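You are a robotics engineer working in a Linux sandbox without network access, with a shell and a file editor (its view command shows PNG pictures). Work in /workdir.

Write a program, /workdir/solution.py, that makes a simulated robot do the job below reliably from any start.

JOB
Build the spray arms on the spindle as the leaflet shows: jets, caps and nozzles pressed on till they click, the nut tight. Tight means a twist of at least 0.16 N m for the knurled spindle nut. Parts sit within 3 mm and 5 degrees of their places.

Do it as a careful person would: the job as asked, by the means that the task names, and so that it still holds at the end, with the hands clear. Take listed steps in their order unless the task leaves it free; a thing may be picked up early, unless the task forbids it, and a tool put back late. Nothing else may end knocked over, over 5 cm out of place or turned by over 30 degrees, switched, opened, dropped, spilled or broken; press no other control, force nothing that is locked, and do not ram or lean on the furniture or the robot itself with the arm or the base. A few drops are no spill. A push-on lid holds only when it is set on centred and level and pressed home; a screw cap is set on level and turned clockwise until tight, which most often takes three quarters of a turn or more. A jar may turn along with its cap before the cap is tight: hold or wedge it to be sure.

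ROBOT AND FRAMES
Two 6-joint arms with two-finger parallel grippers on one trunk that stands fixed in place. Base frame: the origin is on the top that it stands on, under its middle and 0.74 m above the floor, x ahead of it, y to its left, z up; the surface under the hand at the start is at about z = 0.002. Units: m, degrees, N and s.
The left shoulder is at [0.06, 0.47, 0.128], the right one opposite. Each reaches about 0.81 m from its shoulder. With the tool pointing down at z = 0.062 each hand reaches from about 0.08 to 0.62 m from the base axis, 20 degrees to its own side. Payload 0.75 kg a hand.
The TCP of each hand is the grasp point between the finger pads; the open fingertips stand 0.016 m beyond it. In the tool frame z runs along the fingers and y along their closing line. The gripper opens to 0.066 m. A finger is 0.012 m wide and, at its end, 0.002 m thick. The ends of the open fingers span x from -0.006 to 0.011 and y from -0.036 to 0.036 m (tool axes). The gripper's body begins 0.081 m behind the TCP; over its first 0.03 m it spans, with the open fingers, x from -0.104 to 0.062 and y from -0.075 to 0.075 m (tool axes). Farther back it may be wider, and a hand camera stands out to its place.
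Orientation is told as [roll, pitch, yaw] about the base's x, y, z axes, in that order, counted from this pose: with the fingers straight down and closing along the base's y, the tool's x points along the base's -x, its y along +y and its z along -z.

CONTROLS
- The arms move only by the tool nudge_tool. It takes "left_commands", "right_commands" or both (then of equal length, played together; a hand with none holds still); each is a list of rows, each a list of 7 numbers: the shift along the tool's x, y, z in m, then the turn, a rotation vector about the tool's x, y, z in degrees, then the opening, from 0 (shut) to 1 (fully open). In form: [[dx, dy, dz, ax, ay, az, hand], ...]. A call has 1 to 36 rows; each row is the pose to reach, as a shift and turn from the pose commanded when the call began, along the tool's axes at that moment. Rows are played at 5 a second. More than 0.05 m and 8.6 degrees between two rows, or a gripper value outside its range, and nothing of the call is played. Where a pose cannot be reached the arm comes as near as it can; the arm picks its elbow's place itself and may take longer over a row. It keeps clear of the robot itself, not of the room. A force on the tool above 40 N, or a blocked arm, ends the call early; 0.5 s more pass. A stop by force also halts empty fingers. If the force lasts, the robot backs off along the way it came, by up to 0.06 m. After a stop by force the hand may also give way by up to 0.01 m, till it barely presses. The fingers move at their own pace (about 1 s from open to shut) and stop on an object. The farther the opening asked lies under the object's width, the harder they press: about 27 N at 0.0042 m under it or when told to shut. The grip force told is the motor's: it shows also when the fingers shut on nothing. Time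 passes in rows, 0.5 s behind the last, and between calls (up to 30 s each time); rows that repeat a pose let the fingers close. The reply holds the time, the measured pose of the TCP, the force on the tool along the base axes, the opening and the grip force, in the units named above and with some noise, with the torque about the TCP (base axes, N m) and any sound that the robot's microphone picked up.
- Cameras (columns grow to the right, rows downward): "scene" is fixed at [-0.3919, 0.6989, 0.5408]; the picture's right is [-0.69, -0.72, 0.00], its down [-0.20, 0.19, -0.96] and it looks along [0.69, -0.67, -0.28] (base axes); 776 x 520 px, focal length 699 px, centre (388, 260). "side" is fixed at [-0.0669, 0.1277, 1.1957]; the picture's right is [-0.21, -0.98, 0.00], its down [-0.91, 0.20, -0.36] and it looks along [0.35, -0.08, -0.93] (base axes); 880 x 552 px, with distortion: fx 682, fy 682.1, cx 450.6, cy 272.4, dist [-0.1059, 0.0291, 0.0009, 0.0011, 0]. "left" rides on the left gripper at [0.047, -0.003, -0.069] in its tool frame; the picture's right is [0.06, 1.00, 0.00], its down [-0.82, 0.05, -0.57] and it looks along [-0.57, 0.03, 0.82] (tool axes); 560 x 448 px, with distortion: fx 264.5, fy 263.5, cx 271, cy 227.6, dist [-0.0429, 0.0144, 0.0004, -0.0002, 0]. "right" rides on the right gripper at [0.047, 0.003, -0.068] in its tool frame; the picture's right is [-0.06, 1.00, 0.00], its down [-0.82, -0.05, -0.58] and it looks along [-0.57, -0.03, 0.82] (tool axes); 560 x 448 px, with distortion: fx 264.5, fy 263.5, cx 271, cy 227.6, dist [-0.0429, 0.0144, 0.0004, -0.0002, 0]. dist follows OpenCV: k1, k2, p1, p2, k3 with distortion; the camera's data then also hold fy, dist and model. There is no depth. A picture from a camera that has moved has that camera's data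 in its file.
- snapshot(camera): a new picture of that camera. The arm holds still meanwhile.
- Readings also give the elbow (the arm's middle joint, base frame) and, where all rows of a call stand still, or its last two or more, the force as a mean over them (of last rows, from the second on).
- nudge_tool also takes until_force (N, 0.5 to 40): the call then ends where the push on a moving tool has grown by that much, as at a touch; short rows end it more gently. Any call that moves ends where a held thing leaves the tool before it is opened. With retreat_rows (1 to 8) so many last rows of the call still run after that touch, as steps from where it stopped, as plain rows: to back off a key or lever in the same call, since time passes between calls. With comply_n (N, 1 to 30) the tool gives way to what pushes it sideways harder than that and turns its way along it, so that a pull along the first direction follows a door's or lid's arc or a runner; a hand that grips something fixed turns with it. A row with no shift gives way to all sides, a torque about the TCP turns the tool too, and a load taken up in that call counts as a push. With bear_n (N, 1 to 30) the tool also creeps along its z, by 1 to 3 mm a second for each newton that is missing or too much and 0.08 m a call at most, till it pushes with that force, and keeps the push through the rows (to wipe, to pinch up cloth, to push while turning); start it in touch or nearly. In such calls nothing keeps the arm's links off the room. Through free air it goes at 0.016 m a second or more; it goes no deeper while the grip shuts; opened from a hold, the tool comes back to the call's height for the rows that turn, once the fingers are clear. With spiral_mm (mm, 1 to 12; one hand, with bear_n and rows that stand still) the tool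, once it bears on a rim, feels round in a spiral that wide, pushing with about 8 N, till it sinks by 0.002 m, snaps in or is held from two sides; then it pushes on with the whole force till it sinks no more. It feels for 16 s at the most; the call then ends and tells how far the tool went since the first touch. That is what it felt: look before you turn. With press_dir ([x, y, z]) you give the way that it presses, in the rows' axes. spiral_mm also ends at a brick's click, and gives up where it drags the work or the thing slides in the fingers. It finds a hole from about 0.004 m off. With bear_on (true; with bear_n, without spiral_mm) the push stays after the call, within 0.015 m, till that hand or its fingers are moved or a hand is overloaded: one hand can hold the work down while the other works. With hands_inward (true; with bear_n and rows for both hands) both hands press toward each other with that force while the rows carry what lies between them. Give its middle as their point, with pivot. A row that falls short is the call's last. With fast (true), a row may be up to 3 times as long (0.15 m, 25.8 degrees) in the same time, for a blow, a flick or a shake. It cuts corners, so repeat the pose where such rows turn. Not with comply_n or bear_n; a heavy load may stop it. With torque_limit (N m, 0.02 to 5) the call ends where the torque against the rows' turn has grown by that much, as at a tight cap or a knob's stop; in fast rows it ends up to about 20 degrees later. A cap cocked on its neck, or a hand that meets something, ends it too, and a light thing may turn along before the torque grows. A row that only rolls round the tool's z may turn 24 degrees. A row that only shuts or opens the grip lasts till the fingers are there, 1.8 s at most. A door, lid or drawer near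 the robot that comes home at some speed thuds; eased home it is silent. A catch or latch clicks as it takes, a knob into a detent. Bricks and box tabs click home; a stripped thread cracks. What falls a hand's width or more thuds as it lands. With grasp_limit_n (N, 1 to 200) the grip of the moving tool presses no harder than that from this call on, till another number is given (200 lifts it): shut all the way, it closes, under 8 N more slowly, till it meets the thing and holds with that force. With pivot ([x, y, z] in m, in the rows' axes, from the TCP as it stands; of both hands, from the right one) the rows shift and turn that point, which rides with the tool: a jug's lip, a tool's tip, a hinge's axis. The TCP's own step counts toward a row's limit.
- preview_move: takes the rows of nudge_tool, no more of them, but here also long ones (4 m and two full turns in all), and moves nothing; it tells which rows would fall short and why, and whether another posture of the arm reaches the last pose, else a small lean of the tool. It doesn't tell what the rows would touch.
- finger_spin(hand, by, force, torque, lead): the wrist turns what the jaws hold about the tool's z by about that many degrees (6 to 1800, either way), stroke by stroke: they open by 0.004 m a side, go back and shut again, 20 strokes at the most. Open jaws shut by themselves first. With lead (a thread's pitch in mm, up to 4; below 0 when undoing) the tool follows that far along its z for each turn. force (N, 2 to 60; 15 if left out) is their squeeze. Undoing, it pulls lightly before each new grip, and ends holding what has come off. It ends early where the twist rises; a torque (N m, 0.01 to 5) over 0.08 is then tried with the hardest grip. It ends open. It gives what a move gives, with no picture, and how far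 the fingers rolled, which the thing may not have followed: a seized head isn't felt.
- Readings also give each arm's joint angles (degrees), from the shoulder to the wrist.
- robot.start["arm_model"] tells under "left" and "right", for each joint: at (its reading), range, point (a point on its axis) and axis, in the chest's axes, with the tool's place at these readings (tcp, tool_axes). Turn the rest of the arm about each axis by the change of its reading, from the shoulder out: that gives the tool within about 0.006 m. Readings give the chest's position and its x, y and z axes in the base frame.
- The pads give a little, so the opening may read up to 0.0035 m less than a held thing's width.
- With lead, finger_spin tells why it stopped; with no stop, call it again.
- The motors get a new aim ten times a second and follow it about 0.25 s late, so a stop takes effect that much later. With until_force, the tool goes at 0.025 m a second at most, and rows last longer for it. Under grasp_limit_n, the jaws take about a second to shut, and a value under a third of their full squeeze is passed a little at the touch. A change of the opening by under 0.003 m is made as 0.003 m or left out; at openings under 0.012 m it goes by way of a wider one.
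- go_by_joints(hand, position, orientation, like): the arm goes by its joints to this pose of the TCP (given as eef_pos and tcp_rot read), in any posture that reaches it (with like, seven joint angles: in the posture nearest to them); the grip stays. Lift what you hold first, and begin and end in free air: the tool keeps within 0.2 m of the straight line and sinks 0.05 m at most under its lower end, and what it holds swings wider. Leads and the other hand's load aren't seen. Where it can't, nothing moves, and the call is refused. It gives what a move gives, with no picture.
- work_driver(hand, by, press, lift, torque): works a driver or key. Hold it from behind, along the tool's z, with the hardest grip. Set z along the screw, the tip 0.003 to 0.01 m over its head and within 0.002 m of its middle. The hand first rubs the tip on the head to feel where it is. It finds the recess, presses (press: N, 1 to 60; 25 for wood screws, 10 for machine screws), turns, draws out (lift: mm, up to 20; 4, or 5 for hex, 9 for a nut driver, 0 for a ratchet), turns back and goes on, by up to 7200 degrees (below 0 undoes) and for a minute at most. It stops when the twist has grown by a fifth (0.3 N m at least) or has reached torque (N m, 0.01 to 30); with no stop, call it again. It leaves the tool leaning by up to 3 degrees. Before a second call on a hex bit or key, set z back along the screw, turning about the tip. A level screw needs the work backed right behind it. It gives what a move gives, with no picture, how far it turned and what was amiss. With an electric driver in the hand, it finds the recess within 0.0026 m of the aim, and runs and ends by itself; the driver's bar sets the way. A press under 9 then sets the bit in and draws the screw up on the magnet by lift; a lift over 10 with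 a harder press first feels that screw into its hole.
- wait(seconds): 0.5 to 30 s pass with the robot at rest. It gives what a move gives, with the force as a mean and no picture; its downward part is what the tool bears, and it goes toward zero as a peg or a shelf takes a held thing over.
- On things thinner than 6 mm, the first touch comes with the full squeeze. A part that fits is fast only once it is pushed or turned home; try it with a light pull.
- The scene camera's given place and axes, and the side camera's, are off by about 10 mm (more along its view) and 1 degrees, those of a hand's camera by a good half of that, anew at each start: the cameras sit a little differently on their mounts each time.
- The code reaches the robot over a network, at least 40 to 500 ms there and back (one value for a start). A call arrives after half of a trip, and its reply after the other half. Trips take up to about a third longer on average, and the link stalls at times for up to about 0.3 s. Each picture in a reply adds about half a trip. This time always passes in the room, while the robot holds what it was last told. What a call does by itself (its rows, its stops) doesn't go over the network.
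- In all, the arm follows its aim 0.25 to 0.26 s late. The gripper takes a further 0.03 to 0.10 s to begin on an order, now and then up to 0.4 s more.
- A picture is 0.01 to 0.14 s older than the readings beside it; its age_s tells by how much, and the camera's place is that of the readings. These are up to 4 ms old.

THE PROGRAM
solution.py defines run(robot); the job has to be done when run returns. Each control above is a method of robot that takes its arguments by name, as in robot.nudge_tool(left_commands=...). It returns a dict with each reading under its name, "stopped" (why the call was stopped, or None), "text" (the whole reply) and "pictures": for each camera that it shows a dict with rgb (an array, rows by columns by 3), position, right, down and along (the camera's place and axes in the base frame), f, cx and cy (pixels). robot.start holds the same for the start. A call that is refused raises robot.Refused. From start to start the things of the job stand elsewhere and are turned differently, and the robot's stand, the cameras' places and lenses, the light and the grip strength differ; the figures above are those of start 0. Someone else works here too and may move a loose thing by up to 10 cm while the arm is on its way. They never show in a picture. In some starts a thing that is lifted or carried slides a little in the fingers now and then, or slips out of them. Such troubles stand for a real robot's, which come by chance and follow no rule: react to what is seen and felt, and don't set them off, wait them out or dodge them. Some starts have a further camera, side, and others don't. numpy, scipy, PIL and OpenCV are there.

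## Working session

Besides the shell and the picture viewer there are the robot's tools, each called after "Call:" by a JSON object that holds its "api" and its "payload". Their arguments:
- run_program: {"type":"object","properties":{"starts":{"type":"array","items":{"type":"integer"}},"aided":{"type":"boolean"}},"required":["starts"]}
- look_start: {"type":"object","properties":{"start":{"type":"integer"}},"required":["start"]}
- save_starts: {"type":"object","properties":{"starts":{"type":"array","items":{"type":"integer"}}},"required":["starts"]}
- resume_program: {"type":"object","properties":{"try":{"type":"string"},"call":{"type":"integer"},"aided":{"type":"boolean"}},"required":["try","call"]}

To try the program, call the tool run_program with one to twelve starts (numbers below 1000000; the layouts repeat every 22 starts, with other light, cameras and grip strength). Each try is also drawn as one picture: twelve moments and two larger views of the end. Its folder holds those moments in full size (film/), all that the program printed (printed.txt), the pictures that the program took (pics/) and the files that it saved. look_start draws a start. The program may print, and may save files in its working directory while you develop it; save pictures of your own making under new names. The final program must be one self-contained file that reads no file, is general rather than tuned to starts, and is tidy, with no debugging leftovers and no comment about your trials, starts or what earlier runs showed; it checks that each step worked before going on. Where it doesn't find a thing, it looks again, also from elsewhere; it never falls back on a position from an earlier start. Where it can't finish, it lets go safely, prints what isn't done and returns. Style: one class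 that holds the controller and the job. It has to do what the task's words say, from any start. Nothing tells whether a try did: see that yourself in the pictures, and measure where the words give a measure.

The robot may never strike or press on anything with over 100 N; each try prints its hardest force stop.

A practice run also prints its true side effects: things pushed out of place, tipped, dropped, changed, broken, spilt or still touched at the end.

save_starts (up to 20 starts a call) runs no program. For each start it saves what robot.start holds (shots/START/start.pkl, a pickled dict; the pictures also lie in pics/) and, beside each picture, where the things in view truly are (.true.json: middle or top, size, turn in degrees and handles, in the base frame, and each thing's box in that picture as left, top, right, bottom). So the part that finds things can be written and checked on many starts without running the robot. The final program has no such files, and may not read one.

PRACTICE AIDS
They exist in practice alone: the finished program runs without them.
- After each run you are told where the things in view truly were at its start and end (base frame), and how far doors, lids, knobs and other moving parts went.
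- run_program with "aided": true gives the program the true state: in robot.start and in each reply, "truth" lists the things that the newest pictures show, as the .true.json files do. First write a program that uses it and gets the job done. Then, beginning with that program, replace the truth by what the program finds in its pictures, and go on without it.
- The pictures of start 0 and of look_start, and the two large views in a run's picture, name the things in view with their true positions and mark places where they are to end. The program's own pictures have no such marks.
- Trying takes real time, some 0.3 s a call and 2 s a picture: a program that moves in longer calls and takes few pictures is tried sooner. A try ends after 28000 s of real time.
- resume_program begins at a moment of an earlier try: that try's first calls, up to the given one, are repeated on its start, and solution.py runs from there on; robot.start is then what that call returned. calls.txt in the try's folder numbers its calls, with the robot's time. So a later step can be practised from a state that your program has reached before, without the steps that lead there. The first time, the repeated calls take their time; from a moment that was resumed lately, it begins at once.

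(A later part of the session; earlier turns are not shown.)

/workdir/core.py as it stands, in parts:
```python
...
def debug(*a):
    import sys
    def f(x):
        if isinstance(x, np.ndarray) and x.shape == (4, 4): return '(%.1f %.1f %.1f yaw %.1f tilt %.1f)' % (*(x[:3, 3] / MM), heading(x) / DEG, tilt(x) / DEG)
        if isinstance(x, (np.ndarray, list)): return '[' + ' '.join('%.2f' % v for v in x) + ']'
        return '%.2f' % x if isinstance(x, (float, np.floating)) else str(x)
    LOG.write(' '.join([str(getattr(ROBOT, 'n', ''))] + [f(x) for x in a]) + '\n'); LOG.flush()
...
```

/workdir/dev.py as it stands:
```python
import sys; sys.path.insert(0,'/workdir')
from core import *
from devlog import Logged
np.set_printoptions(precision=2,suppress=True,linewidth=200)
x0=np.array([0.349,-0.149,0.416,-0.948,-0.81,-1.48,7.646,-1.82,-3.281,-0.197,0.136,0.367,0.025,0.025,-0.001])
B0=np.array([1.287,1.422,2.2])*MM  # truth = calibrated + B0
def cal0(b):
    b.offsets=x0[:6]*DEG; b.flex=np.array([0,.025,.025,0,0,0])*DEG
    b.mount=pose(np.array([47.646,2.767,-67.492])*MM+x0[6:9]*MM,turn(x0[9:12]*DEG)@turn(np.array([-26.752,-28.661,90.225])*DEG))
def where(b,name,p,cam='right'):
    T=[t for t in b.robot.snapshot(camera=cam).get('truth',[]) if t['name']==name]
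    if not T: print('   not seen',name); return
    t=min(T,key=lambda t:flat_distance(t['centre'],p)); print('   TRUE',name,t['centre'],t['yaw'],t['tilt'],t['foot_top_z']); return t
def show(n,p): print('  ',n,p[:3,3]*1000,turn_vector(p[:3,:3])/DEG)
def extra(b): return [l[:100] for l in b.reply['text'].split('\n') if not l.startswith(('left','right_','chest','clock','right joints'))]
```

```bash
cd /workdir && sed -n 496,517p runs/034_start58/debug.txt | cut -c1-150; sed -n 546,570p runs/034_start58/debug.txt | cut -c1-150; echo; sed -n 485,507p runs/034_start62/debug.txt | cut -c1-150;  sed -n 535,550p runs/034_start62/debug.txt | cut -c1-150; python - <<'F'
import re,glob
for d in sorted(glob.glob('runs/03[234]_*')):
    L=open(d+'/debug.txt').read().splitlines()
    out=[];cur=None
    for l in L:
        w=l.split()
        if len(w)>1 and w[1] in('press','top'):
            cur=[w[1][0]+':'+w[2][0]+w[3][0]+w[4].split('.')[0],None]; out.append(cur)
        if len(w)>1 and w[1]=='bear' and cur: cur[1]=(w[2],w[-2],w[-1])
    print(d[5:],' '.join('%s=%s'%(a,'-' if b is None else ('%s/%.0f%s'%(b[0],float(b[1]),'' if b[2]!='0' else '!'))) for a,b in out))
F
```

```text
786   held 0.90 [4.76 0.15 20.53] [-0.35 -0.19 -57.29] 13.20
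786   track 0.69 (329.9 -223.2 111.8 yaw 85.9 tilt 0.4)
786   stub 0.66 [384.58 -226.87 135.78] 135.70
787     settle [0.14 -0.65 -0.35]
789   miss [-0.08 0.19]
790   sink [0.25 -0.31 -2.19] False 2.00
791   sink [0.16 0.13 -3.82] False 2.00
792   sink [0.16 0.32 -3.92] False 6.00
793   sink [0.22 0.44 -4.49] True 8.40
795   held 0.88 [4.81 0.17 20.52] [-0.53 -0.20 -57.29] 13.20
795   track 0.71 (329.4 -223.3 112.4 yaw 86.9 tilt 2.7)
795   on stub [-0.03 0.43 -2.33] 0.20
796   bear 6 [385.14 -225.24 134.64] 6.10 0
797   bear 10 [385.34 -225.23 134.24] 13.00 0
798   bear 14 [385.08 -224.75 132.39] 18.10 0
799   bear 18 [384.92 -224.63 127.36] 18.20 0
802   SHIFT 0.91 [0.12 -0.06 -4.94] [-2.28 -0.18 -57.25]
802   held 0.91 [4.93 0.06 15.60] [-2.28 -0.18 -57.25] 13.00
802   track 0.74 (329.3 -223.6 112.1 yaw 88.1 tilt 2.1)
802   on stub [0.14 0.04 -4.71] 2.11
807   track 0.65 (329.4 -223.1 111.7 yaw 87.9 tilt 0.4)
807 top rinse nozzle -55.00 0.00 0.82 0.90 [0.61 -54.58 19.04] (384.5 -225.0 131.0 yaw 87.9 tilt 2.4)
840   bear 22 [387.61 -223.60 141.71] 24.50 0
841   bear 26 [386.84 -223.43 140.87] 31.00 1
843 pick rinse nozzle (259.7 -69.7 -0.2 yaw 0.0 tilt 0.1) 0.00 0.00 30.00
846   seen 0.93 (259.7 -69.4 -0.1 yaw -0.0 tilt 0.4)
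847     settle [-0.01 -0.59 0.11]
849   seen 0.93 (259.9 -69.4 0.3 yaw -0.0 tilt 0.4)
850     settle [-0.25 -0.67 -0.81]
852   seen 0.92 (259.6 -69.4 0.8 yaw -0.0 tilt 0.2)
852   at grip [-0.42 -0.83 -1.72]
855   gripped 0.94 [3.58 0.10 18.02] [-0.02 -0.13 -57.30] [0.08 -0.60 0.04]
858   held 0.89 [3.56 0.13 18.03] [0.03 -0.18 -57.30] 13.20
858 press rinse nozzle 55.00 0.00
861   held 0.91 [3.54 0.13 17.95] [0.30 -0.12 -57.29] 13.20
861   track 0.61 (329.1 -223.1 112.0 yaw 89.5 tilt 0.4)
861   stub 0.71 [274.36 -222.33 136.13] 135.70
862     settle [-1.10 0.25 0.17]
865   miss [-0.24 0.22]
866   sink [0.22 0.00 -2.65] False 3.20
867   sink [0.19 0.28 -3.32] False 4.00
868   sink [0.15 0.35 -3.79] True 8.50
869   wiggle -0.09
871   held 0.87 [3.58 0.14 18.07] [-0.07 -0.16 -57.30] 13.20
871   track 0.66 (330.1 -223.3 112.4 yaw 88.3 tilt 1.8)
871   on stub [0.03 -0.05 -2.83] 0.98
872   bear 6 [274.72 -221.93 132.53] 9.90 0

768 press rinse nozzle -55.00 0.00
771   held 0.88 [4.76 0.44 19.17] [0.14 -0.00 -57.30] 13.30
771   track 0.61 (337.3 -230.6 112.2 yaw 94.7 tilt 0.2)
771   stub 0.71 [391.80 -226.16 135.73] 135.70
772     settle [0.86 1.06 -0.11]
774   miss [-0.35 0.02]
775   sink [-0.32 0.06 -2.37] False 3.60
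776   sink [-0.35 -0.07 -2.54] False 4.80
777   sink [-0.25 -0.07 -2.74] True 9.00
778   wiggle 0.75
779   wiggle 0.29
781   held 0.89 [4.87 0.44 19.16] [-0.68 -0.09 -57.29] 13.30
781   track 0.74 (336.5 -231.0 112.5 yaw 96.3 tilt 2.0)
781   on stub [-0.30 0.52 -2.22] 2.16
782   bear 6 [391.86 -224.12 134.08] 8.10 0
783   bear 10 [391.75 -223.76 133.41] 16.40 0
784   bear 14 [391.64 -223.45 131.22] 20.00 0
785   bear 18 [391.50 -223.76 127.75] 21.20 0
788   SHIFT 0.93 [0.42 -0.06 -3.17] [-6.41 -0.05 -56.94]
788   held 0.93 [5.23 0.39 15.86] [-6.41 -0.05 -56.94] 12.90
788   track 0.72 (336.3 -230.8 112.5 yaw 96.1 tilt 1.9)
788   on stub [0.11 0.46 -5.11] 7.88
793   track 0.61 (336.5 -230.4 112.2 yaw 96.0 tilt 0.3)
833   bear 18 [393.47 -223.38 143.32] 21.20 0
834   bear 22 [392.28 -223.84 141.68] 29.10 1
836 pick rinse nozzle (420.8 -393.5 0.2 yaw 0.0 tilt 0.2) 0.00 0.00 30.00
839   seen 0.90 (421.4 -393.4 0.6 yaw -0.0 tilt 0.3)
840     settle [0.37 -0.61 -0.85]
842   seen 0.93 (421.2 -393.2 0.6 yaw -0.0 tilt 0.3)
843     settle [0.03 -0.52 -0.39]
845   seen 0.90 (421.3 -393.2 0.6 yaw -0.0 tilt 0.3)
845   at grip [-0.12 -0.54 -1.27]
848   gripped 0.86 [3.69 0.42 18.37] [0.03 -0.03 -57.30] [0.11 -0.28 0.12]
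851   held 0.93 [3.70 0.41 18.27] [-0.01 0.02 -57.30] 13.30
851 press rinse nozzle 55.00 0.00
854   held 0.88 [3.66 0.44 18.43] [-0.07 -0.07 -57.30] 13.30
854   track 0.54 (336.4 -230.2 111.9 yaw 96.9 tilt 0.4)
854   track 0.54 (336.4 -230.2 111.9 yaw 96.9 tilt 0.4)
854   stub 0.59 [281.71 -236.56 135.93] 135.70
032_start23 p:fc-146=18/18 p:fc146=- p:fc146=14/21 p:dj-112=14/13 p:dj112=14/19 p:wj-80=18/20 p:wj80=18/22 p:wj-48=14/16 p:wj48=10/11 p:rn-100=14/14 p:rn100=26/24 p:rn-55=18/18 p:rn55=22/21
032_start25 p:fc-146=- p:fc146=10/17 p:dj-112=10/13 p:dj112=14/20 p:wj-80=18/20 p:wj80=18/26 p:wj-48=14/18 p:wj48=10/13 p:rn-100=- p:rn-100=14/16 p:rn100=22/20 p:rn-55=14/13 p:rn55=18/18
032_start26 p:fc-146=14/16 p:fc146=6/13 p:dj-112=14/16 p:dj112=14/22 p:wj-80=10/15 p:wj80=10/19 p:wj-48=14/18 p:wj48=18/24 p:rn-100=18/24 p:rn100=22/20 p:rn-55=14/20 p:rn55=22/22
032_start27 p:fc-146=22/22 p:fc146=14/20 p:dj-112=18/19 p:dj112=10/13 p:wj-80=10/12 p:wj80=18/21 p:wj-48=18/19 p:wj48=10/10 p:rn-100=18/20! t:rn-100=26/28 p:rn100=22/19! t:rn100=22/20 p:rn-55=18/19! t:rn-55=18/21 p:rn55=- p:rn55=18/16! t:rn55=22/23
032_start29 p:fc-146=22/24 p:fc146=10/15 p:dj-112=14/17 p:dj112=14/20 p:wj-80=18/22 p:wj80=10/13 p:wj-48=22/23 p:wj48=10/11 p:rn-100=18/22 p:rn100=22/17 p:rn-55=14/15 p:rn55=22/18
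032_start32 p:fc-146=- p:fc-146=18/22 p:fc146=10/14 p:dj-112=18/21 p:dj112=14/18 p:wj-80=18/19 p:wj80=18/22 p:wj-48=18/17 p:wj48=14/14 p:rn-100=14/19 p:rn100=22/20 p:rn-55=22/26! t:rn-55=30/-3! t:rn-55=18/25 p:rn55=18/16
032_start34 p:fc-146=14/18 p:fc146=14/21 p:dj-112=14/15 p:dj112=14/17 p:wj-80=18/20 p:wj80=18/21 p:wj-48=10/13 p:wj48=14/17 p:rn-100=18/19 p:rn100=26/20 p:rn-55=22/24 p:rn55=22/20
032_start35 
032_start37 p:fc-146=18/17 p:fc146=10/13 p:dj-112=14/15 p:dj112=18/22 p:wj-80=14/14 p:wj80=10/14 p:wj-48=14/17 p:wj48=18/25 p:rn-100=- p:rn-100=18/22 p:rn100=26/25 p:rn-55=18/19 p:rn55=22/20! t:rn55=22/24
032_start43 p:fc-146=- p:fc146=14/22 p:dj-112=14/20 p:dj112=18/24 p:wj-80=14/20 p:wj80=10/18 p:wj-48=18/22 p:wj48=14/19 p:rn-100=18/23 p:rn100=26/22 p:rn-55=18/21 p:rn55=22/21
033_start16 p:fc-146=18/23 p:fc146=26/28 p:dj-112=18/24 p:dj112=18/18 p:wj-80=14/16 p:wj80=18/19 p:wj-48=10/12 p:wj48=22/23 p:rn-100=18/18 p:rn100=- p:rn100=26/22! t:rn100=18/19 p:rn-55=18/20 p:rn55=22/18! t:rn55=14/20
033_start35 p:fc-146=10/16 p:fc146=14/15 p:dj-112=18/23 p:dj112=26/25 p:wj-80=14/24 p:wj80=14/22 p:wj-48=14/20 p:wj48=22/26 p:rn-100=18/22 p:rn100=22/21! t:rn100=22/20 p:rn-55=10/12 p:rn55=18/18
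034_start44 p:fc-146=14/17 p:fc146=10/12 p:dj-112=- p:dj112=10/14 p:wj-80=26/24! t:wj-80=22/22 p:wj80=26/34! p:wj-48=18/20 p:wj48=18/23 p:rn-100=- p:rn-100=18/16 p:rn100=22/19 p:rn-55=18/19! t:rn-55=18/20 p:rn55=22/22! t:rn55=14/16
034_start46 p:fc-146=14/17 p:fc146=18/18 p:dj-112=10/12 p:dj112=22/19 p:wj-80=10/16 p:wj80=18/20 p:wj-48=18/18 p:wj48=18/20 p:rn-100=14/17! t:rn-100=18/24 p:rn100=22/17! t:rn100=14/13 p:rn-55=18/16 p:rn55=22/19! t:rn55=22/22
034_start50 p:fc-146=18/24 p:fc146=18/20 p:dj-112=10/12 p:dj112=14/14 p:wj-80=26/28! t:wj-80=18/23 p:wj80=18/19 p:wj-48=10/11 p:wj48=18/20 p:rn-100=18/23! t:rn-100=34/0 p:rn100=18/16! t:rn100=22/21 p:rn-55=18/21 p:rn55=22/18! t:rn55=22/20
034_start52 p:fc-146=14/16 p:fc146=14/20 p:dj-112=14/13 p:dj112=18/25 p:wj-80=10/11 p:wj80=18/26 p:wj-48=18/23 p:wj48=14/17 p:rn-100=18/21 p:rn100=22/21 p:rn-55=18/16 p:rn55=22/22
034_start53 p:fc-146=18/16 p:fc146=18/21 p:dj-112=10/11 p:dj112=14/16 p:wj-80=10/13 p:wj80=10/17 p:wj-48=10/15 p:wj48=14/16 p:rn-100=18/15! t:rn-100=30/3! t:rn-100=14/21 p:rn100=- p:rn100=22/18! t:rn100=26/28 p:rn-55=14/17 p:rn55=22/18! t:rn55=34/1! t:rn55=18/22
034_start55 p:fc-146=14/19 p:fc146=18/20 p:dj-112=14/18 p:dj112=14/15 p:wj-80=14/17 p:wj80=14/18 p:wj-48=14/15 p:wj48=10/14
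034_start58 p:fc-146=18/17 p:fc146=10/13 p:dj-112=14/17 p:dj112=10/12 p:wj-80=26/23 p:wj80=10/13 p:wj-48=14/19 p:wj48=26/35! t:wj48=18/22 p:rn-100=14/14 p:rn100=- p:rn100=22/19! t:rn100=22/20 p:rn-55=18/18! t:rn-55=34/-3! t:rn-55=26/31 p:rn55=22/22! t:rn55=18/19
034_start60 p:fc-146=22/22! t:fc-146=18/25 p:fc146=14/16 p:dj-112=14/18 p:dj112=14/16 p:wj-80=10/16 p:wj80=14/15 p:wj-48=22/24 p:wj48=22/20 p:rn-100=18/22! t:rn-100=22/25 p:rn100=22/19! t:rn100=18/18 p:rn-55=18/19! t:rn-55=26/33 p:rn55=22/20! t:rn55=26/28
034_start61 p:fc-146=18/21 p:fc146=10/12 p:dj-112=18/22 p:dj112=10/12 p:wj-80=- p:wj-80=14/17 p:wj80=14/17 p:wj-48=14/16 p:wj48=22/28 p:rn-100=18/19 p:rn100=22/19 p:rn-55=14/16 p:rn55=26/20
034_start62 p:fc-146=18/18 p:fc146=10/14 p:dj-112=14/15 p:dj112=14/17 p:wj-80=14/15 p:wj80=14/17 p:wj-48=18/19 p:wj48=14/15 p:rn-100=18/20! t:rn-100=18/25 p:rn100=- p:rn100=18/18 p:rn-55=18/21! t:rn-55=30/-0! t:rn-55=22/29 p:rn55=22/19! t:rn55=18/19
034_start63 p:fc-146=14/16 p:fc146=- p:fc146=10/11 p:dj-112=22/23 p:dj112=14/20 p:wj-80=18/21 p:wj80=10/11 p:wj-48=18/20 p:wj48=18/22 p:rn-100=14/14 p:rn100=22/23! t:rn100=26/28 p:rn-55=18/22 p:rn55=18/16
034_start64 p:fc-146=14/20 p:fc146=10/12 p:dj-112=10/13 p:dj112=14/18 p:wj-80=14/16 p:wj80=10/12 p:wj-48=10/12 p:wj48=14/17 p:rn-100=22/27! t:rn-100=22/30 p:rn100=26/23! t:rn100=26/28 p:rn-55=22/28! t:rn-55=18/20 p:rn55=22/20! t:rn55=18/21
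```

```bash
cd /workdir && grep -n "TROUBLE" runs/034_start60/debug.txt; sed -n 20,150p runs/034_start60/debug.txt | cut -c1-150
```

```text
148:368 TROUBLE the wash arm catches on the spindle
168:402 TROUBLE the wash arm catches on the spindle
189:440 TROUBLE the wash arm catches on the spindle
80 found rinse nozzle 0.73 (220.4 -487.3 -0.8 yaw -0.1 tilt 7.4)
80 missing []
80 pick spindle nut (272.4 -321.7 0.7 yaw 0.0 tilt 0.1) 0.00 0.00 47.20
83   seen 0.80 (272.9 -321.2 1.9 yaw -0.0 tilt 0.7)
84     settle [0.61 1.04 -0.21]
86   seen 0.72 (272.3 -321.1 2.3 yaw 0.0 tilt 0.7)
87     settle [1.78 1.08 0.43]
89     settle [0.23 0.18 0.46]
91   seen 0.83 (272.2 -320.7 2.1 yaw 0.0 tilt 1.5)
91   at grip [0.28 0.21 0.89]
94   gripped 0.75 [0.42 0.70 26.15] [-0.51 -0.06 -57.29] [-0.13 0.00 0.07]
97   held 0.69 [0.56 0.68 26.27] [-1.26 -0.05 -57.28] 29.80
97 set down (410.0 -520.0 0.5 yaw 0.0 tilt 0.1) (410.0 -520.7 26.8 yaw -0.0 tilt 178.7)
99     settle [0.37 -0.81 0.75]
104   left 0.79 (411.1 -520.0 1.0 yaw 0.1 tilt 1.1)
172 bearings 0.87 3955 (347.0 -228.0 3.3 yaw 0.3 tilt 0.4) [0.00 0.05 -0.13 1.28 0.26 -0.11] [51.72 -2.11 -75.78] (348.4 -237.0 0.0 yaw -1.0 tilt 0.0)
172 pick drive jet (609.0 -2.6 0.2 yaw 0.0 tilt 2.4) -40.00 40.00 32.80
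175   seen 0.96 (608.4 -1.3 0.3 yaw -0.0 tilt 0.5)
176     settle [1.36 -1.95 3.44]
177     settle [-1.42 -0.57 -9.11]
178     settle [0.74 1.48 -0.58]
180   seen 0.98 (608.5 -1.6 0.2 yaw -0.0 tilt 0.2)
181     settle [0.39 1.39 -3.72]
182     settle [-1.64 0.81 -3.00]
183     settle [0.97 -0.68 0.74]
185   seen 0.95 (608.5 -1.4 -0.1 yaw -0.0 tilt 0.5)
185   at grip [0.69 -0.54 1.42]
188   gripped 0.91 [12.65 0.04 20.31] [-37.37 -0.00 -43.43] [-0.14 -0.66 -0.09]
191   held 0.94 [12.64 0.01 20.19] [-37.09 -0.00 -43.67] 15.80
191 set down (264.0 -20.0 0.5 yaw 0.0 tilt 0.0) (260.6 -20.0 24.1 yaw -0.0 tilt 139.7)
193     settle [-0.78 0.22 -2.06]
198   left 0.99 (262.9 -20.9 1.0 yaw 0.0 tilt 0.3)
199 pick wash jet (393.6 -129.0 0.3 yaw 0.0 tilt 0.7) 0.00 0.00 32.80
202   seen 0.98 (393.5 -128.8 0.9 yaw -0.0 tilt 0.1)
203     settle [0.59 0.48 -1.24]
205   seen 0.88 (393.3 -128.9 1.3 yaw -0.0 tilt 0.2)
206     settle [0.37 0.89 -0.44]
208   seen 0.92 (393.3 -128.6 1.5 yaw -0.0 tilt 0.4)
208   at grip [0.16 0.57 -0.90]
211   gripped 0.88 [4.06 0.74 19.53] [0.33 -0.01 -57.29] [0.12 0.04 0.12]
214   held 0.87 [4.00 0.73 19.65] [0.47 -0.05 -57.29] 16.00
214 set down (254.0 -122.0 0.5 yaw -0.0 tilt 0.0) (258.2 -122.7 20.1 yaw -0.0 tilt 179.5)
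216     settle [0.59 0.37 0.40]
221   left 0.93 (254.5 -122.0 0.9 yaw 0.1 tilt 0.1)
221 pick wash jet (370.6 -46.2 0.6 yaw 0.0 tilt 1.1) 0.00 0.00 32.80
224   seen 0.94 (370.4 -46.2 1.1 yaw 0.0 tilt 0.2)
225     settle [-0.19 0.70 -1.70]
227   seen 0.89 (370.5 -46.0 1.5 yaw 0.0 tilt 0.4)
228     settle [-0.85 0.15 -2.01]
229     settle [-0.54 -0.39 -0.36]
231   seen 0.93 (370.4 -46.3 1.7 yaw 0.0 tilt 0.5)
231   at grip [-0.58 -0.41 -0.81]
234   gripped 0.95 [3.24 0.83 18.08] [0.93 -0.18 -57.29] [0.20 0.13 0.18]
237   held 0.91 [3.17 0.83 18.29] [0.96 -0.27 -57.29] 15.70
237 set down (292.0 -93.9 0.5 yaw -0.0 tilt 0.3) (295.5 -94.8 18.8 yaw -0.0 tilt 179.0)
239     settle [0.16 -0.79 -0.13]
244   left 0.98 (293.2 -93.7 0.8 yaw 0.1 tilt 0.3)
244 pick wash jet (407.0 -233.0 0.4 yaw 0.0 tilt 0.2) 0.00 -12.00 32.80
247   seen 1.00 (407.3 -232.8 0.8 yaw 0.0 tilt 0.4)
248     settle [0.43 1.16 0.48]
250   seen 0.93 (407.1 -232.7 1.1 yaw 0.0 tilt 0.3)
251     settle [0.62 0.68 -0.60]
253   seen 0.96 (407.1 -232.7 1.4 yaw 0.0 tilt 0.6)
253   at grip [0.46 0.58 -1.15]
256   gripped 0.94 [3.51 0.79 18.97] [12.60 -0.10 -55.89] [-0.06 0.09 0.08]
259   held 0.93 [3.46 0.80 19.11] [12.66 -0.19 -55.88] 15.50
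259 set down (432.0 -410.0 0.5 yaw -0.0 tilt 0.2) (439.6 -410.8 18.4 yaw -0.0 tilt 167.2)
261     settle [0.95 0.52 -0.37]
266   left 1.00 (432.9 -409.9 0.5 yaw 0.0 tilt 0.4)
266 pick rinse nozzle (293.4 -142.2 -0.3 yaw -0.0 tilt 0.5) 0.00 0.00 30.00
269   seen 0.93 (293.7 -141.9 0.1 yaw -0.0 tilt 0.5)
270     settle [0.08 -0.09 -0.08]
272   seen 0.90 (293.2 -141.8 0.7 yaw -0.0 tilt 0.3)
273     settle [0.15 0.08 -0.40]
275   seen 0.91 (293.3 -141.7 1.2 yaw -0.0 tilt 0.1)
275   at grip [0.07 -0.24 -1.55]
278   gripped 0.93 [3.28 0.74 17.21] [0.30 -0.10 -57.29] [-0.04 0.04 0.06]
281   held 0.98 [3.28 0.75 17.22] [0.21 -0.10 -57.30] 13.30
281 set down (282.0 -370.0 1.3 yaw -0.0 tilt 0.1) (285.3 -370.7 18.5 yaw -0.0 tilt 179.8)
283     settle [0.45 -0.28 -0.69]
288   left 0.93 (282.1 -370.4 0.2 yaw 0.1 tilt 0.5)
288 pick rinse nozzle (322.9 -61.4 -0.1 yaw 0.0 tilt 0.4) -30.00 0.00 30.00
291   seen 0.92 (323.2 -61.6 0.0 yaw -0.0 tilt 0.6)
292     settle [0.03 0.37 -1.79]
294   seen 0.98 (323.4 -61.5 0.7 yaw -0.0 tilt 0.6)
295     settle [0.00 -0.39 -0.75]
297   seen 0.91 (323.1 -61.5 1.3 yaw -0.0 tilt 0.4)
297   at grip [-0.06 -0.59 -1.12]
300   gripped 0.95 [4.33 0.76 18.36] [0.13 -0.00 -57.30] [0.27 0.06 0.09]
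303   held 0.96 [4.31 0.75 18.43] [0.05 -0.01 -57.30] 13.30
303 set down (280.0 20.0 0.5 yaw -0.0 tilt 0.0) (284.3 19.2 18.9 yaw -0.0 tilt 180.0)
305     settle [-0.62 0.10 -1.69]
310   left 0.97 (279.1 20.6 0.4 yaw -0.1 tilt 0.4)
311 pick bearing ring (170.0 -162.5 -1.4 yaw 0.0 tilt 1.7) 0.00 0.00 49.80
314   seen 0.96 (170.0 -161.7 -1.2 yaw 0.0 tilt 1.3)
315     settle [0.37 0.15 0.99]
317   seen 0.96 (170.0 -161.7 -0.8 yaw 0.0 tilt 0.6)
318     settle [0.33 0.46 1.10]
320   seen 0.94 (169.9 -161.8 -1.0 yaw 0.0 tilt 0.4)
320   at grip [-0.11 0.12 0.20]
323   gripped 0.99 [3.01 0.74 19.54] [0.46 -0.08 -57.29] [-0.02 0.04 0.16]
326   held 0.95 [3.02 0.70 19.62] [0.21 -0.07 -57.30] 32.80
329   held 0.90 [3.04 0.67 19.40] [0.95 -0.04 -57.29] 32.80
330     settle [-0.05 0.10 0.45]
332   held 0.84 [3.03 0.67 19.35] [1.05 -0.04 -57.29] 32.80
333     settle [-0.21 -0.30 0.20]
334   down [0.62 0.80 -0.31] [0.90 0.70 5.90]
335   down [0.10 -0.33 -1.37] [2.40 1.70 4.40]
336   down [0.02 0.24 0.43] [1.00 1.80 4.80]
340   on spindle 0.60 [-0.73 0.24 -0.17] -0.99
340 pick wash arm (486.3 -60.6 -0.0 yaw -7.5 tilt 0.0) 82.48 15.00 59.60
343   seen 0.82 (485.4 -61.3 0.8 yaw -7.6 tilt 0.1)
344     settle [0.04 1.09 -2.81]
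346   seen 0.80 (485.6 -61.2 0.4 yaw -7.7 tilt 0.3)
347     settle [-1.22 0.10 -2.82]
348     settle [0.05 -1.27 -2.86]
349     settle [-1.18 -0.17 -1.59]
351   seen 0.70 (485.6 -61.2 0.7 yaw -7.7 tilt 0.2)
351   at grip [-1.29 -0.08 -2.09]
354   gripped 0.65 [6.18 0.64 20.95] [-14.32 0.41 -55.48] [-0.27 -0.06 0.01]
357   held 0.61 [6.10 0.69 20.97] [-14.05 0.40 -55.55] 41.30
360   held 0.64 [6.08 0.73 21.00] [-14.05 0.28 -55.55] 41.30
361     settle [-0.18 -0.56 -1.93]
363   held 0.66 [6.05 0.69 21.02] [-13.98 0.34 -55.56] 41.30
364     settle [0.28 -1.01 -1.49]
366     settle [0.26 0.10 -1.53]
367   down [-0.44 0.53 -0.27] [2.60 -0.40 4.10]
368   down [-0.56 -0.15 5.65] [-1.90 -2.80 17.90]
368 TROUBLE the wash arm catches on the spindle
370 set down (485.5 -61.2 1.1 yaw 172.3 tilt 0.2) (486.4 -60.6 23.0 yaw 82.5 tilt 165.7)
372     settle [-1.30 -1.28 -4.00]
```

```bash
cd /workdir && grep -n -B16 -A22 "TROUBLE" runs/034_start52/debug.txt | cut -c1-150; echo ======; grep -n -B26 -A12 "TROUBLE" runs/034_start53/debug.txt | cut -c1-150
```

```text
313-509 pick bearing ring (119.3 -336.0 -1.7 yaw -0.0 tilt 1.0) 60.00 0.00 49.80
314-512   seen 0.92 (119.7 -335.8 -1.8 yaw -0.0 tilt 0.5)
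315-513     settle [0.70 -0.17 1.00]
316-515   seen 0.90 (119.6 -335.6 -2.0 yaw -0.0 tilt 0.5)
317-516     settle [-0.79 0.53 1.08]
318-518   seen 0.89 (119.4 -335.5 -1.4 yaw -0.0 tilt 0.2)
319-518   at grip [-0.70 0.27 0.39]
320-521   gripped 0.92 [3.71 0.32 19.61] [-0.02 0.14 -57.30] [0.05 -0.38 -0.07]
321-524   held 0.91 [3.69 0.27 19.54] [0.09 0.20 -57.30] 31.80
322-527   held 0.85 [3.70 0.32 19.47] [0.16 0.13 -57.30] 31.80
323-528     settle [-0.45 0.55 -0.35]
324-530   held 0.89 [3.70 0.29 19.47] [0.17 0.19 -57.30] 31.80
325-531     settle [1.04 -0.16 0.04]
326-533     settle [-0.40 0.13 -0.14]
327-534   down [0.31 0.91 -0.51] [2.00 1.50 4.30]
328-535   down [0.80 1.06 5.73] [1.00 -0.40 18.60]
329:535 TROUBLE the bearing ring catches on the spindle
330-537 set down (422.0 -368.0 -0.5 yaw -0.0 tilt 0.2) (425.8 -368.3 18.9 yaw -0.0 tilt 179.8)
331-539     settle [0.31 -0.25 -3.03]
332-540     settle [-0.81 0.97 -0.43]
333-545   left 0.97 (422.0 -367.9 0.2 yaw 0.2 tilt 0.1)
334-545 pick bearing ring (422.0 -367.9 0.2 yaw 0.2 tilt 0.1) 0.00 0.00 49.80
335-548   seen 0.97 (422.0 -368.2 0.6 yaw 0.2 tilt 0.6)
336-549     settle [-0.60 0.33 -2.12]
337-551   seen 0.98 (422.1 -367.9 0.4 yaw 0.2 tilt 0.4)
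338-552     settle [-0.16 -0.61 -1.82]
339-553     settle [-0.61 0.10 -1.66]
340-555   seen 0.88 (422.4 -368.0 -0.2 yaw 0.2 tilt 0.0)
341-555   at grip [-0.96 -0.01 -1.68]
342-558   gripped 1.00 [2.81 0.38 17.69] [0.07 -0.05 -57.30] [0.38 -0.32 0.22]
343-561   held 0.89 [2.78 0.38 17.75] [0.04 -0.02 -57.30] 31.50
344-564   held 0.99 [2.80 0.38 17.76] [-0.14 -0.09 -57.30] 31.50
345-565     settle [-0.11 -0.59 -1.80]
346-567   held 0.96 [2.79 0.38 17.74] [-0.05 -0.05 -57.30] 31.50
347-568     settle [-1.56 0.45 -2.07]
348-570     settle [0.08 0.52 -2.39]
349-571   down [-0.62 0.56 -2.15] [1.60 1.60 4.60]
350-572   down [0.47 0.32 -2.85] [1.80 0.20 3.80]
351-573   down [-0.82 0.40 -0.96] [1.70 1.50 5.10]
======
414-660   sink [0.86 -0.04 -5.05] False 3.10
415-661   sink [0.96 0.06 -5.05] True 8.50
416-662   bear 6 [440.36 -236.68 140.51] 7.90 0
417-663   bear 10 [440.79 -236.25 140.18] 17.60 0
418-664   bear 14 [440.53 -236.06 138.68] 21.30 1
419-666 pick rinse nozzle (385.9 -514.3 -0.5 yaw 0.0 tilt 0.5) 0.00 0.00 30.00
420-669   seen 0.93 (386.8 -514.4 -0.3 yaw 0.0 tilt 0.5)
421-670     settle [-1.29 0.56 -1.14]
422-672   seen 0.88 (386.7 -514.3 0.2 yaw 0.0 tilt 0.3)
423-673     settle [-0.96 0.28 0.08]
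424-675   seen 0.90 (386.7 -514.1 0.3 yaw 0.0 tilt 0.2)
425-675   at grip [-1.21 0.21 -0.45]
426-678   gripped 0.88 [2.92 0.24 19.15] [-0.06 0.01 -57.30] [0.00 -0.46 0.10]
427-681   held 0.97 [2.88 0.23 19.16] [-0.05 0.06 -57.30] 13.60
428-681 press rinse nozzle 100.00 0.00
429-684   held 0.81 [2.85 0.25 19.22] [0.15 -0.05 -57.30] 13.60
430-684   track 0.62 (339.2 -238.0 111.8 yaw 90.9 tilt 0.2)
431-684   stub 0.71 [239.17 -239.37 135.82] 135.70
432-685     settle [-2.03 -0.27 -0.12]
433-687   miss [-0.17 -0.02]
434-688   sink [0.53 0.38 -2.65] True 4.90
435-689   wiggle 2.05
436-690   wiggle 1.56
437-692   held 0.90 [2.42 0.24 18.80] [4.30 -0.09 -57.13] 13.60
438-692   track 0.28 (340.2 -237.9 112.6 yaw 77.2 tilt 2.4)
439-692   track 0.28 (340.2 -237.9 112.6 yaw 77.2 tilt 2.4)
440:692 TROUBLE the rinse arm is not to be seen on the spindle
441-694 set down (254.0 -100.0 0.5 yaw -0.0 tilt 0.1) (257.8 -100.2 19.1 yaw -0.0 tilt 175.7)
442-696     settle [0.32 -0.62 -2.52]
443-701   left 0.96 (254.7 -101.2 0.4 yaw 0.0 tilt 0.1)
444-701 pick rinse nozzle (254.7 -101.2 0.4 yaw 0.0 tilt 0.1) 0.00 0.00 30.00
445-704   seen 0.91 (254.6 -101.1 0.6 yaw 0.0 tilt 0.4)
446-705     settle [-0.50 -1.39 -0.78]
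447-707   seen 0.89 (254.6 -100.7 0.8 yaw 0.0 tilt 0.5)
448-708     settle [-0.51 -0.84 -1.46]
449-710   seen 0.85 (254.4 -100.7 0.7 yaw 0.0 tilt 0.3)
450-710   at grip [-0.78 -1.20 -1.08]
451-713   gripped 0.86 [3.37 0.24 18.54] [-0.25 -0.14 -57.30] [-0.01 -0.46 0.02]
452-716   held 0.94 [3.38 0.22 18.47] [-0.22 -0.11 -57.30] 13.60
```

```bash
cd /workdir && sed -n 150,222p runs/034_start60/debug.txt | cut -c1-150; cat lk.py; cat tmp/zoom.py
```

```text
372     settle [-1.30 -1.28 -4.00]
373     settle [-0.50 0.32 -2.15]
378   left 0.85 (484.3 -61.4 0.8 yaw 172.6 tilt 0.2)
378 pick wash arm (484.3 -61.4 0.8 yaw 172.6 tilt 0.2) 82.57 15.00 59.60
381   seen 0.80 (484.4 -61.6 0.8 yaw 172.5 tilt 0.1)
382     settle [0.40 0.77 -1.68]
384   seen 0.78 (484.6 -61.7 0.6 yaw 172.5 tilt 0.3)
385     settle [-0.55 0.49 -1.03]
387   seen 0.70 (484.5 -61.6 0.4 yaw 172.5 tilt 0.3)
387   at grip [-0.71 0.37 -1.40]
390   gripped 0.67 [5.17 0.75 19.54] [-14.37 0.22 -55.47] [0.17 0.05 -0.25]
393   held 0.62 [5.07 0.79 19.48] [-14.11 0.22 -55.53] 41.30
396   held 0.64 [5.05 0.80 19.50] [-14.07 0.06 -55.54] 41.30
397     settle [0.53 -1.27 -1.24]
399   held 0.68 [5.02 0.73 19.54] [-14.01 0.13 -55.56] 41.30
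400     settle [-0.06 0.26 -0.57]
401   down [0.46 0.07 -0.33] [1.50 0.90 4.20]
402   down [-0.52 -0.53 5.55] [-1.00 -1.60 15.10]
402 TROUBLE the wash arm catches on the spindle
404 set down (484.5 -61.5 0.8 yaw 172.5 tilt 0.3) (485.3 -61.6 21.0 yaw 82.7 tilt 165.5)
406     settle [-1.16 0.14 -3.15]
407     settle [-1.11 -0.87 -2.21]
412   left 0.81 (483.5 -62.1 0.6 yaw 172.9 tilt 0.1)
412 pick wash arm (483.5 -62.1 0.6 yaw 172.9 tilt 0.1) 82.86 15.00 59.60
415   seen 0.81 (483.6 -62.2 0.9 yaw 172.9 tilt 0.1)
416     settle [-0.68 -0.04 -1.70]
418   seen 0.78 (483.3 -62.4 0.4 yaw 172.9 tilt 0.2)
419     settle [-0.24 0.28 -1.34]
421   seen 0.65 (483.5 -62.1 0.6 yaw 172.9 tilt 0.4)
421   at grip [-0.29 0.26 -2.07]
424   gripped 0.65 [4.71 0.65 18.97] [-14.12 0.35 -55.53] [-0.06 -0.05 0.04]
427   held 0.58 [4.64 0.74 18.99] [-13.95 0.33 -55.57] 41.30
430   held 0.63 [4.61 0.70 19.03] [-13.89 0.30 -55.59] 41.30
431     settle [-1.19 -0.26 0.57]
433   held 0.60 [4.61 0.73 19.02] [-13.91 0.27 -55.58] 41.30
434     settle [-1.28 -0.57 1.01]
438     settle [0.05 -0.06 0.76]
439   down [-0.23 -0.09 -0.12] [1.20 1.30 3.90]
440   down [-0.77 -0.18 5.47] [-0.50 -2.90 14.40]
440 TROUBLE the wash arm catches on the spindle
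442 set down (483.5 -62.2 1.1 yaw 172.9 tilt 0.3) (484.3 -62.5 20.7 yaw 83.2 tilt 165.7)
444     settle [-1.17 -0.18 -2.67]
449   left 0.81 (483.3 -61.7 0.7 yaw 173.3 tilt 0.1)
449 pick wash arm (483.3 -61.7 0.7 yaw 173.3 tilt 0.1) 83.28 15.00 59.60
452   seen 0.85 (483.2 -61.7 0.9 yaw 173.3 tilt 0.1)
453     settle [-1.12 -0.12 -2.27]
455   seen 0.79 (483.1 -61.8 0.9 yaw 173.3 tilt 0.3)
456     settle [-0.89 0.37 -0.96]
458   seen 0.71 (483.0 -61.8 0.7 yaw 173.2 tilt 0.3)
458   at grip [-0.92 0.29 -1.27]
461   gripped 0.65 [6.30 0.74 21.58] [-14.45 0.09 -55.44] [0.38 0.04 0.15]
464   held 0.60 [6.21 0.77 21.63] [-14.27 0.02 -55.49] 41.30
467   held 0.66 [6.21 0.73 21.64] [-14.29 0.04 -55.49] 41.30
468     settle [0.31 0.63 0.34]
470   held 0.65 [6.23 0.78 21.61] [-14.31 -0.03 -55.48] 41.30
471     settle [-0.78 -0.30 -0.23]
472   down [-0.31 -0.25 0.21] [1.00 1.50 4.70]
473   down [-0.63 -0.51 0.15] [-0.30 -0.30 4.70]
474   down [-0.76 -0.67 -0.71] [1.90 0.70 3.10]
478   on spindle 0.83 [-0.83 0.08 0.06] 178.95
478 pick flushing cap (311.9 -20.1 -0.1 yaw 0.0 tilt 1.7) 0.00 0.00 37.80
481   seen 0.89 (312.1 -20.5 0.3 yaw -0.0 tilt 0.6)
482     settle [-0.28 0.53 0.57]
484   seen 0.86 (312.0 -20.5 1.0 yaw -0.0 tilt 0.4)
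485     settle [0.68 0.14 0.80]
487   seen 0.79 (311.8 -20.5 0.8 yaw -0.0 tilt 0.8)
487   at grip [0.55 -0.04 0.77]
490   gripped 0.69 [4.64 0.43 20.53] [-0.65 -0.08 -57.29] [0.30 -0.27 0.25]
493   held 0.79 [4.58 0.54 20.95] [-1.12 -0.15 -57.28] 21.10
493 press flushing cap -146.00 180.00
496   held 0.74 [4.54 0.50 20.95] [-0.67 -0.17 -57.29] 21.10
496   track 0.61 (348.6 -236.6 52.2 yaw 179.2 tilt 0.2)
496   stub 0.50 [350.59 -90.74 78.61] 78.00
from off import *
import pickle,functools
KN={k.name:k for k in KINDS}
@functools.lru_cache(2)
def _log(run): return readlog(run)
def looks(run): 
    import devstate; L=devstate.stream(f'/workdir/runs/{run}/looks.pkl')
    for l in L: l['run']=run
    return L
def view(l,hand=False):
    im=rgb(_log(l['run'])[l['n']-1][3]['pictures']['right'])
    v=SimpleNamespace(rgb=im,lab=cv2.cvtColor(im.astype(np.float32)/255,cv2.COLOR_RGB2Lab),lens=l['lens'],dist=l['dist'],joints=l['joints'],width=l['width'],camera=l['mount'] if hand else l['camera'])
    v.fingers=finger_mask(v,l['mount'])*(not hand); v.fingers=v.fingers.astype(np.uint8); return v
import sys; sys.path.insert(0,'/workdir')
from tools import *
run=sys.argv[1]; L=readlog(run); ims=[]; lab=[]
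for n in map(int,sys.argv[2:]):
    while not L[n][3].get('pictures'): n-=1
    im=rgb(L[n][3]['pictures']['right'])[:,:,::-1]
    ims.append(im[150:270,215:335]); lab.append(n)
sheet(ims,4,'tmp/o.png',3.5,lab)
```

```bash
cd /workdir && python - <<'F'
import re,glob
for d in sorted(glob.glob('runs/03[234]_*')):
    L=open(d+'/debug.txt').read().splitlines()
    cur=None;out=[]
    for l in L:
        w=l.split()
        if len(w)>1 and w[1]=='pick': cur=[w[2][:4]+w[3][:3],w[-2]]
        if len(w)>1 and w[1]=='down':
            v=[float(x) for x in re.findall(r'-?\d+\.\d+',l)]
            cur.append(v)
            if len(cur)==3: out.append(cur)
    print(d[5:],' | '.join('%s %s: '%(c[0],c[1][:-3])+' '.join('(%.1f %.1f %.1f)'%tuple(v[:3]) for v in c[2:4]) for c in out if 'arm' in c[0]))
F
```

```text
032_start23 washarm 0: (0.8 -1.4 -0.7) (-0.2 0.8 -0.6) | rinsarm 0: (0.4 -0.8 -0.7) (-0.6 -0.2 -1.0)
032_start25 washarm 5: (-0.1 -0.7 0.9) (0.1 0.0 0.5) | rinsarm 0: (0.4 -0.6 -1.8) (-0.4 0.1 -1.2)
032_start26 washarm 0: (-0.3 1.3 -2.0) (0.3 0.6 -0.0) | rinsarm 0: (1.2 -0.7 -0.2) (-0.5 0.1 -1.0)
032_start27 washarm 0: (0.5 -0.8 -1.1) (0.2 -0.2 -1.1) | rinsarm 0: (0.1 -0.6 -0.3) (-0.4 -0.1 -0.2)
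032_start29 washarm 5: (0.4 -0.8 -0.6) (-0.2 -0.0 -0.7) | rinsarm 0: (-0.9 0.6 -0.5) (-0.8 -0.5 -0.6)
032_start32 washarm 5: (-0.2 0.6 -0.5) (0.5 -0.2 0.1) | rinsarm 0: (-0.1 0.1 -0.4) (-0.5 0.1 -0.9)
032_start34 washarm 15: (0.1 -0.3 -1.0) (0.5 -0.2 -0.3) | rinsarm 0: (-0.4 -0.2 -2.4) (-0.2 -0.0 -1.4)
032_start35 
032_start37 washarm 15: (-0.3 -1.9 0.5) (0.2 -0.1 0.1) | rinsarm 0: (-0.8 1.1 -0.5) (-0.3 0.4 -1.4)
032_start43 washarm 5: (-0.4 -0.3 -0.8) (0.3 0.0 -0.9) | rinsarm 0: (-0.4 0.5 1.8) (-0.3 0.1 -1.6)
033_start16 washarm 5: (0.5 0.2 0.2) (-0.5 -0.0 0.4) | rinsarm 0: (-1.3 0.6 -0.8) (0.2 0.4 -1.4)
033_start35 washarm 5: (-0.6 0.3 -2.1) (-0.2 -0.0 -1.9) | rinsarm 0: (0.3 0.2 -1.4) (-0.1 -0.2 -0.6)
034_start44 washarm 0: (-0.8 -0.2 -1.0) (0.1 -0.4 -0.9) | rinsarm 0: (-0.5 0.9 -0.8) (-0.0 -0.1 -0.5)
034_start46 washarm 15: (0.9 0.0 -0.5) (0.1 0.1 -1.3) | rinsarm 0: (-1.0 -0.4 -1.4) (-0.2 0.1 -0.4)
034_start50 washarm 20: (0.2 -0.8 0.2) (-0.5 -0.4 -0.7) | rinsarm 0: (-0.6 -0.1 -0.9) (0.1 -0.1 -0.6)
034_start52 washarm 0: (-1.4 -0.1 -0.5) (0.6 -0.5 0.8) | rinsarm 0: (0.5 -1.6 -1.5) (0.3 0.1 -1.8)
034_start53 washarm 0: (-0.0 0.1 0.5) (-0.0 -0.8 1.5) | rinsarm 0: (0.2 -0.6 -1.0) (0.1 -0.3 -1.9)
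034_start55 washarm 15: (0.5 -1.3 -0.3) (0.4 -0.5 -0.2)
034_start58 washarm 0: (0.0 -0.3 -0.1) (-0.2 -0.0 -0.0) | rinsarm 0: (-0.6 -0.3 -1.1) (0.1 -0.3 -1.2)
034_start60 washarm 15: (-0.4 0.5 -0.3) (-0.6 -0.1 5.7) | washarm 15: (0.5 0.1 -0.3) (-0.5 -0.5 5.5) | washarm 15: (-0.2 -0.1 -0.1) (-0.8 -0.2 5.5) | washarm 15: (-0.3 -0.2 0.2) (-0.6 -0.5 0.1) | rinsarm 0: (-0.2 0.6 -1.6) (-0.3 0.5 -1.2)
034_start61 washarm 0: (-0.3 -0.8 -0.5) (0.6 -0.4 -1.5) | rinsarm 0: (-1.4 0.2 -0.8) (0.3 0.3 -2.6)
034_start62 washarm 0: (0.3 -0.5 1.6) (-0.2 -0.4 0.4) | rinsarm 0: (-1.0 0.8 -1.2) (0.8 0.1 -0.9)
034_start63 washarm 0: (-0.2 -0.8 -0.3) (0.3 -0.7 -0.5) | rinsarm 0: (0.2 -0.0 -0.9) (0.0 -0.0 -1.2)
034_start64 washarm 15: (-0.3 -1.0 -0.0) (0.1 -0.2 -0.3) | rinsarm 0: (-1.2 -1.6 -0.8) (-0.3 0.1 -0.3)
```

```bash
cd /workdir && cat off.py; cat tools.py | head -60; cat rp.py; ls runs/034_start55 runs/034_start55/states
```

```text
# offline helpers: rebuild views from a log
from dev import *
from tools import readlog,rgb,sheet,truth
from scipy.spatial import cKDTree
class Replay:
    Refused=Exception
    def __init__(s,run):
        s.L=readlog(run); s.start=s.L[0][3]; s.cur=next(r for n,name,kw,r in s.L if r.get('pictures') and 'right' in r['pictures'])
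    def snapshot(s,camera):
        p=dict(s.cur['pictures']['right']); p['rgb']=rgb(p); return {'pictures':{'right':p}}
def views(run,cal=cal0,only=None):
    R=Replay(run); b=Builder(R); cal(b); V={}
    for n,name,kw,r in R.L:
        if 'right_eef_pos' in r: b.note(r)
        if r.get('pictures') and 'right' in r['pictures'] and (only is None or n in only): R.cur=r; V[n]=b.look(); V[n].n=n; V[n].tool=b.tool
    return b,V
def at(x,y,z,yaw=0): return pose(np.array([x,y,z])/1000,turn([0,0,yaw*DEG]))
def dimfit(fn,x0,views,names,reaches=(4,3,2,1.5,1.5),tint=1.0,covers=()):
    x=np.array(x0,float)
    for reach in reaches:
        obs=[]; sh,pl=fn(x)
        for v in views:
            P,uv,nn=edge_points(v,sh,pl,covers)
            if len(P)<5: continue
            d,s=find_edges(v,uv,nn,reach,tint); J=[]; eye=carry(inverse(pl),v.camera[:3,3])
            for k in range(len(x)):
                y=x.copy(); y[k]+=0.002; sh2,pl2=fn(y)
                P2,_=outline(sh2,carry(inverse(pl2),v.camera[:3,3]),3*np.linalg.norm(eye)/v.lens[0,0])
                dd,ii=cKDTree(P2).query(P); j=((project(v,carry(pl2,P2[ii]))[0]-uv)*nn).sum(1)/0.002; j[dd>2e-5]=0; J.append(j)
            obs.append((np.array(J).T,d,np.clip(s/10,0,1)*(s>2)))
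        J,d,w=[np.concatenate(a) for a in zip(*obs)]; dx=np.zeros(len(x))
        for it in range(8):
            W=w/(1+((d-J@dx)/(reach/4))**2); H=J.T@(J*W[:,None])+np.eye(len(x))*0.3; dx=np.linalg.solve(H,J.T@(W*d))
        x+=dx
    print(' '.join('%s=%.2f'%(n,a) for n,a in zip(names.split(),x)),'inl',round(((abs(d-J@dx)<.7)&(w>0)).mean(),2),len(d))
    return x
def overlay(v,items,s=4,size=None,pad=8):
    im=cv2.resize(v.rgb[:,:,::-1],None,fx=s,fy=s,interpolation=cv2.INTER_CUBIC).copy(); U=[]
    for sh,pl in items:
        P,uv,nn=edge_points(v,sh,pl); U.append(uv)
        for u in uv: cv2.circle(im,tuple(((u+.5)*s).astype(int)),1,(255,0,255),-1)
    U=np.vstack(U)
    if len(U):
        a=np.maximum(U.min(0)-pad,0); b=U.max(0)+pad; im=im[int(a[1]*s):int(b[1]*s),int(a[0]*s):int(b[0]*s)]
    if size: k=min(size[0]/im.shape[1],size[1]/im.shape[0]); im=cv2.resize(im,None,fx=k,fy=k,interpolation=cv2.INTER_AREA if k<1 else cv2.INTER_CUBIC)
    return im
def ground(v,uv,z):
    x=cv2.undistortPoints(np.array([[uv]],float),v.lens,v.dist)[0,0]; d=v.camera[:3,:3]@np.r_[x,1]; return v.camera[:3,3]+d*(z-v.camera[2,3])/d[2]
import numpy as np, cv2, pickle, json, glob
from PIL import Image
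def load(s): return pickle.load(open(f'/workdir/shots/{s}/start.pkl','rb'))
def truth(s):
    out=[]
    for f in sorted(glob.glob(f'/workdir/shots/{s}/pics/*.true.json')):
        for t in json.load(open(f))['things']:
            if not any(o['name']==t['name'] and o.get('centre')==t.get('centre') for o in out): out.append(t)
    return out
def crop(src,box,scale,dst):
    im=Image.open(src).convert('RGB').crop(box)
    im=im.resize((int(im.width*scale),int(im.height*scale)),Image.LANCZOS); im.save(dst)
def sheet(files,cols,dst,scale=1.0,labels=None):
    ims=[cv2.imread(f) if isinstance(f,str) else f for f in files]
    ims=[cv2.resize(i,None,fx=scale,fy=scale,interpolation=cv2.INTER_AREA if scale<1 else cv2.INTER_CUBIC) for i in ims]
    h=max(i.shape[0] for i in ims); w=max(i.shape[1] for i in ims)
    rows=(len(ims)+cols-1)//cols
    S=np.zeros((rows*h,cols*w,3),np.uint8)
    for k,i in enumerate(ims):
        r,c=divmod(k,cols); S[r*h:r*h+i.shape[0],c*w:c*w+i.shape[1]]=i
        if labels: cv2.putText(S,str(labels[k]),(c*w+4,r*h+16),cv2.FONT_HERSHEY_SIMPLEX,0.55,(0,255,255),2)
    cv2.imwrite(dst,S)
def readlog(run):
    out=[]
    with open(f'/workdir/runs/{run}/log.pkl','rb') as f:
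        while True:
            try: out.append(pickle.load(f))
            except Exception: break
    return out
def rgb(p): return cv2.imdecode(np.frombuffer(p['png'],np.uint8),1)[:,:,::-1].copy()
# replay a logged run through a given core file, recording calls of chosen methods
import sys,pickle,importlib.util,io,copy,warnings; warnings.simplefilter('ignore')
sys.path.insert(0,'/workdir')
import numpy as np
from tools import readlog,rgb
class End(Exception): pass
class Rep:
    class Refused(Exception): pass
    def __init__(s,run,stop=None): s.L=readlog(run); s.start=s.L[0][3]; s.n=1; s.stop=stop or len(s.L)
    def __getattr__(s,name):
        def call(**kw):
            if s.n>=s.stop: raise End()
            n,nm,k,r=s.L[s.n]; s.n+=1
            if nm!=name: print('diverged at',n,nm,name); raise End()
            if 'refused' in r: raise s.Refused(r['refused'])
            r=dict(r)
            if r.get('pictures'): r['pictures']={c:dict(p,rgb=rgb(p)) for c,p in r['pictures'].items()}
            return r
        return call
def load(path):
    sp=importlib.util.spec_from_file_location('core',path); m=importlib.util.module_from_spec(sp); sys.modules['core']=m; sp.loader.exec_module(m); m.time.sleep=lambda t:None; return m
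def record(run,path):
    """states at every look: view + things"""
    m=load(path); R=Rep(run); m.ROBOT=R; m.LOG=io.StringIO(); out=[]
    import devstate; devstate.hook(m,R,f'/workdir/runs/{run}/states')
    look=m.Builder.look
    def T(p): return None if p is None else (p.kind.name,p.place.copy(),dict((y,k.name) for y,k in vars(p).get('fittings',{}).items()))
    def hook(b):
        v=look(b); f=sys._getframe(1); loc=f.f_locals
        out.append(dict(n=R.n,fn=f.f_code.co_name,joints=v.joints,width=v.width,camera=v.camera,mount=b.mount,tool=b.tool,lens=v.lens,dist=v.dist,held=T(b.held),part=T(loc['part']) if 'part' in loc else None,y=loc.get('y'),stack=[T(p) for p in b.stack],stand=b.stand and b.stand.place,cal=(b.base,b.offsets,b.flex)))
        return v
    m.Builder.look=hook
    try: m.run(R)
    except (End,R.Refused,m.Trouble) as e: print(run,'end',R.n,repr(e))
    pickle.dump(out,open(f'/workdir/runs/{run}/looks.pkl','wb'))
if __name__=='__main__': record(sys.argv[1],sys.argv[2])
runs/034_start55:
calls.txt
debug.txt
film
film.png
log.pkl
looks.pkl
pics
printed.txt
solution.py
states
trace.pkl

runs/034_start55/states:
00_1.pkl
01_79.pkl
02_145.pkl
03_177.pkl
04_212.pkl
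05_263.pkl
06_327.pkl
07_367.pkl
08_408.pkl
09_445.pkl
10_479.pkl
11_517.pkl
12_555.pkl
13_592.pkl
14_658.pkl
15_658.pkl
16_685.pkl
17_685.pkl
18_898.pkl
19_898.pkl
20_925.pkl
21_925.pkl
22_952.pkl
23_952.pkl
24_979.pkl
25_979.pkl
26_980.pkl
```

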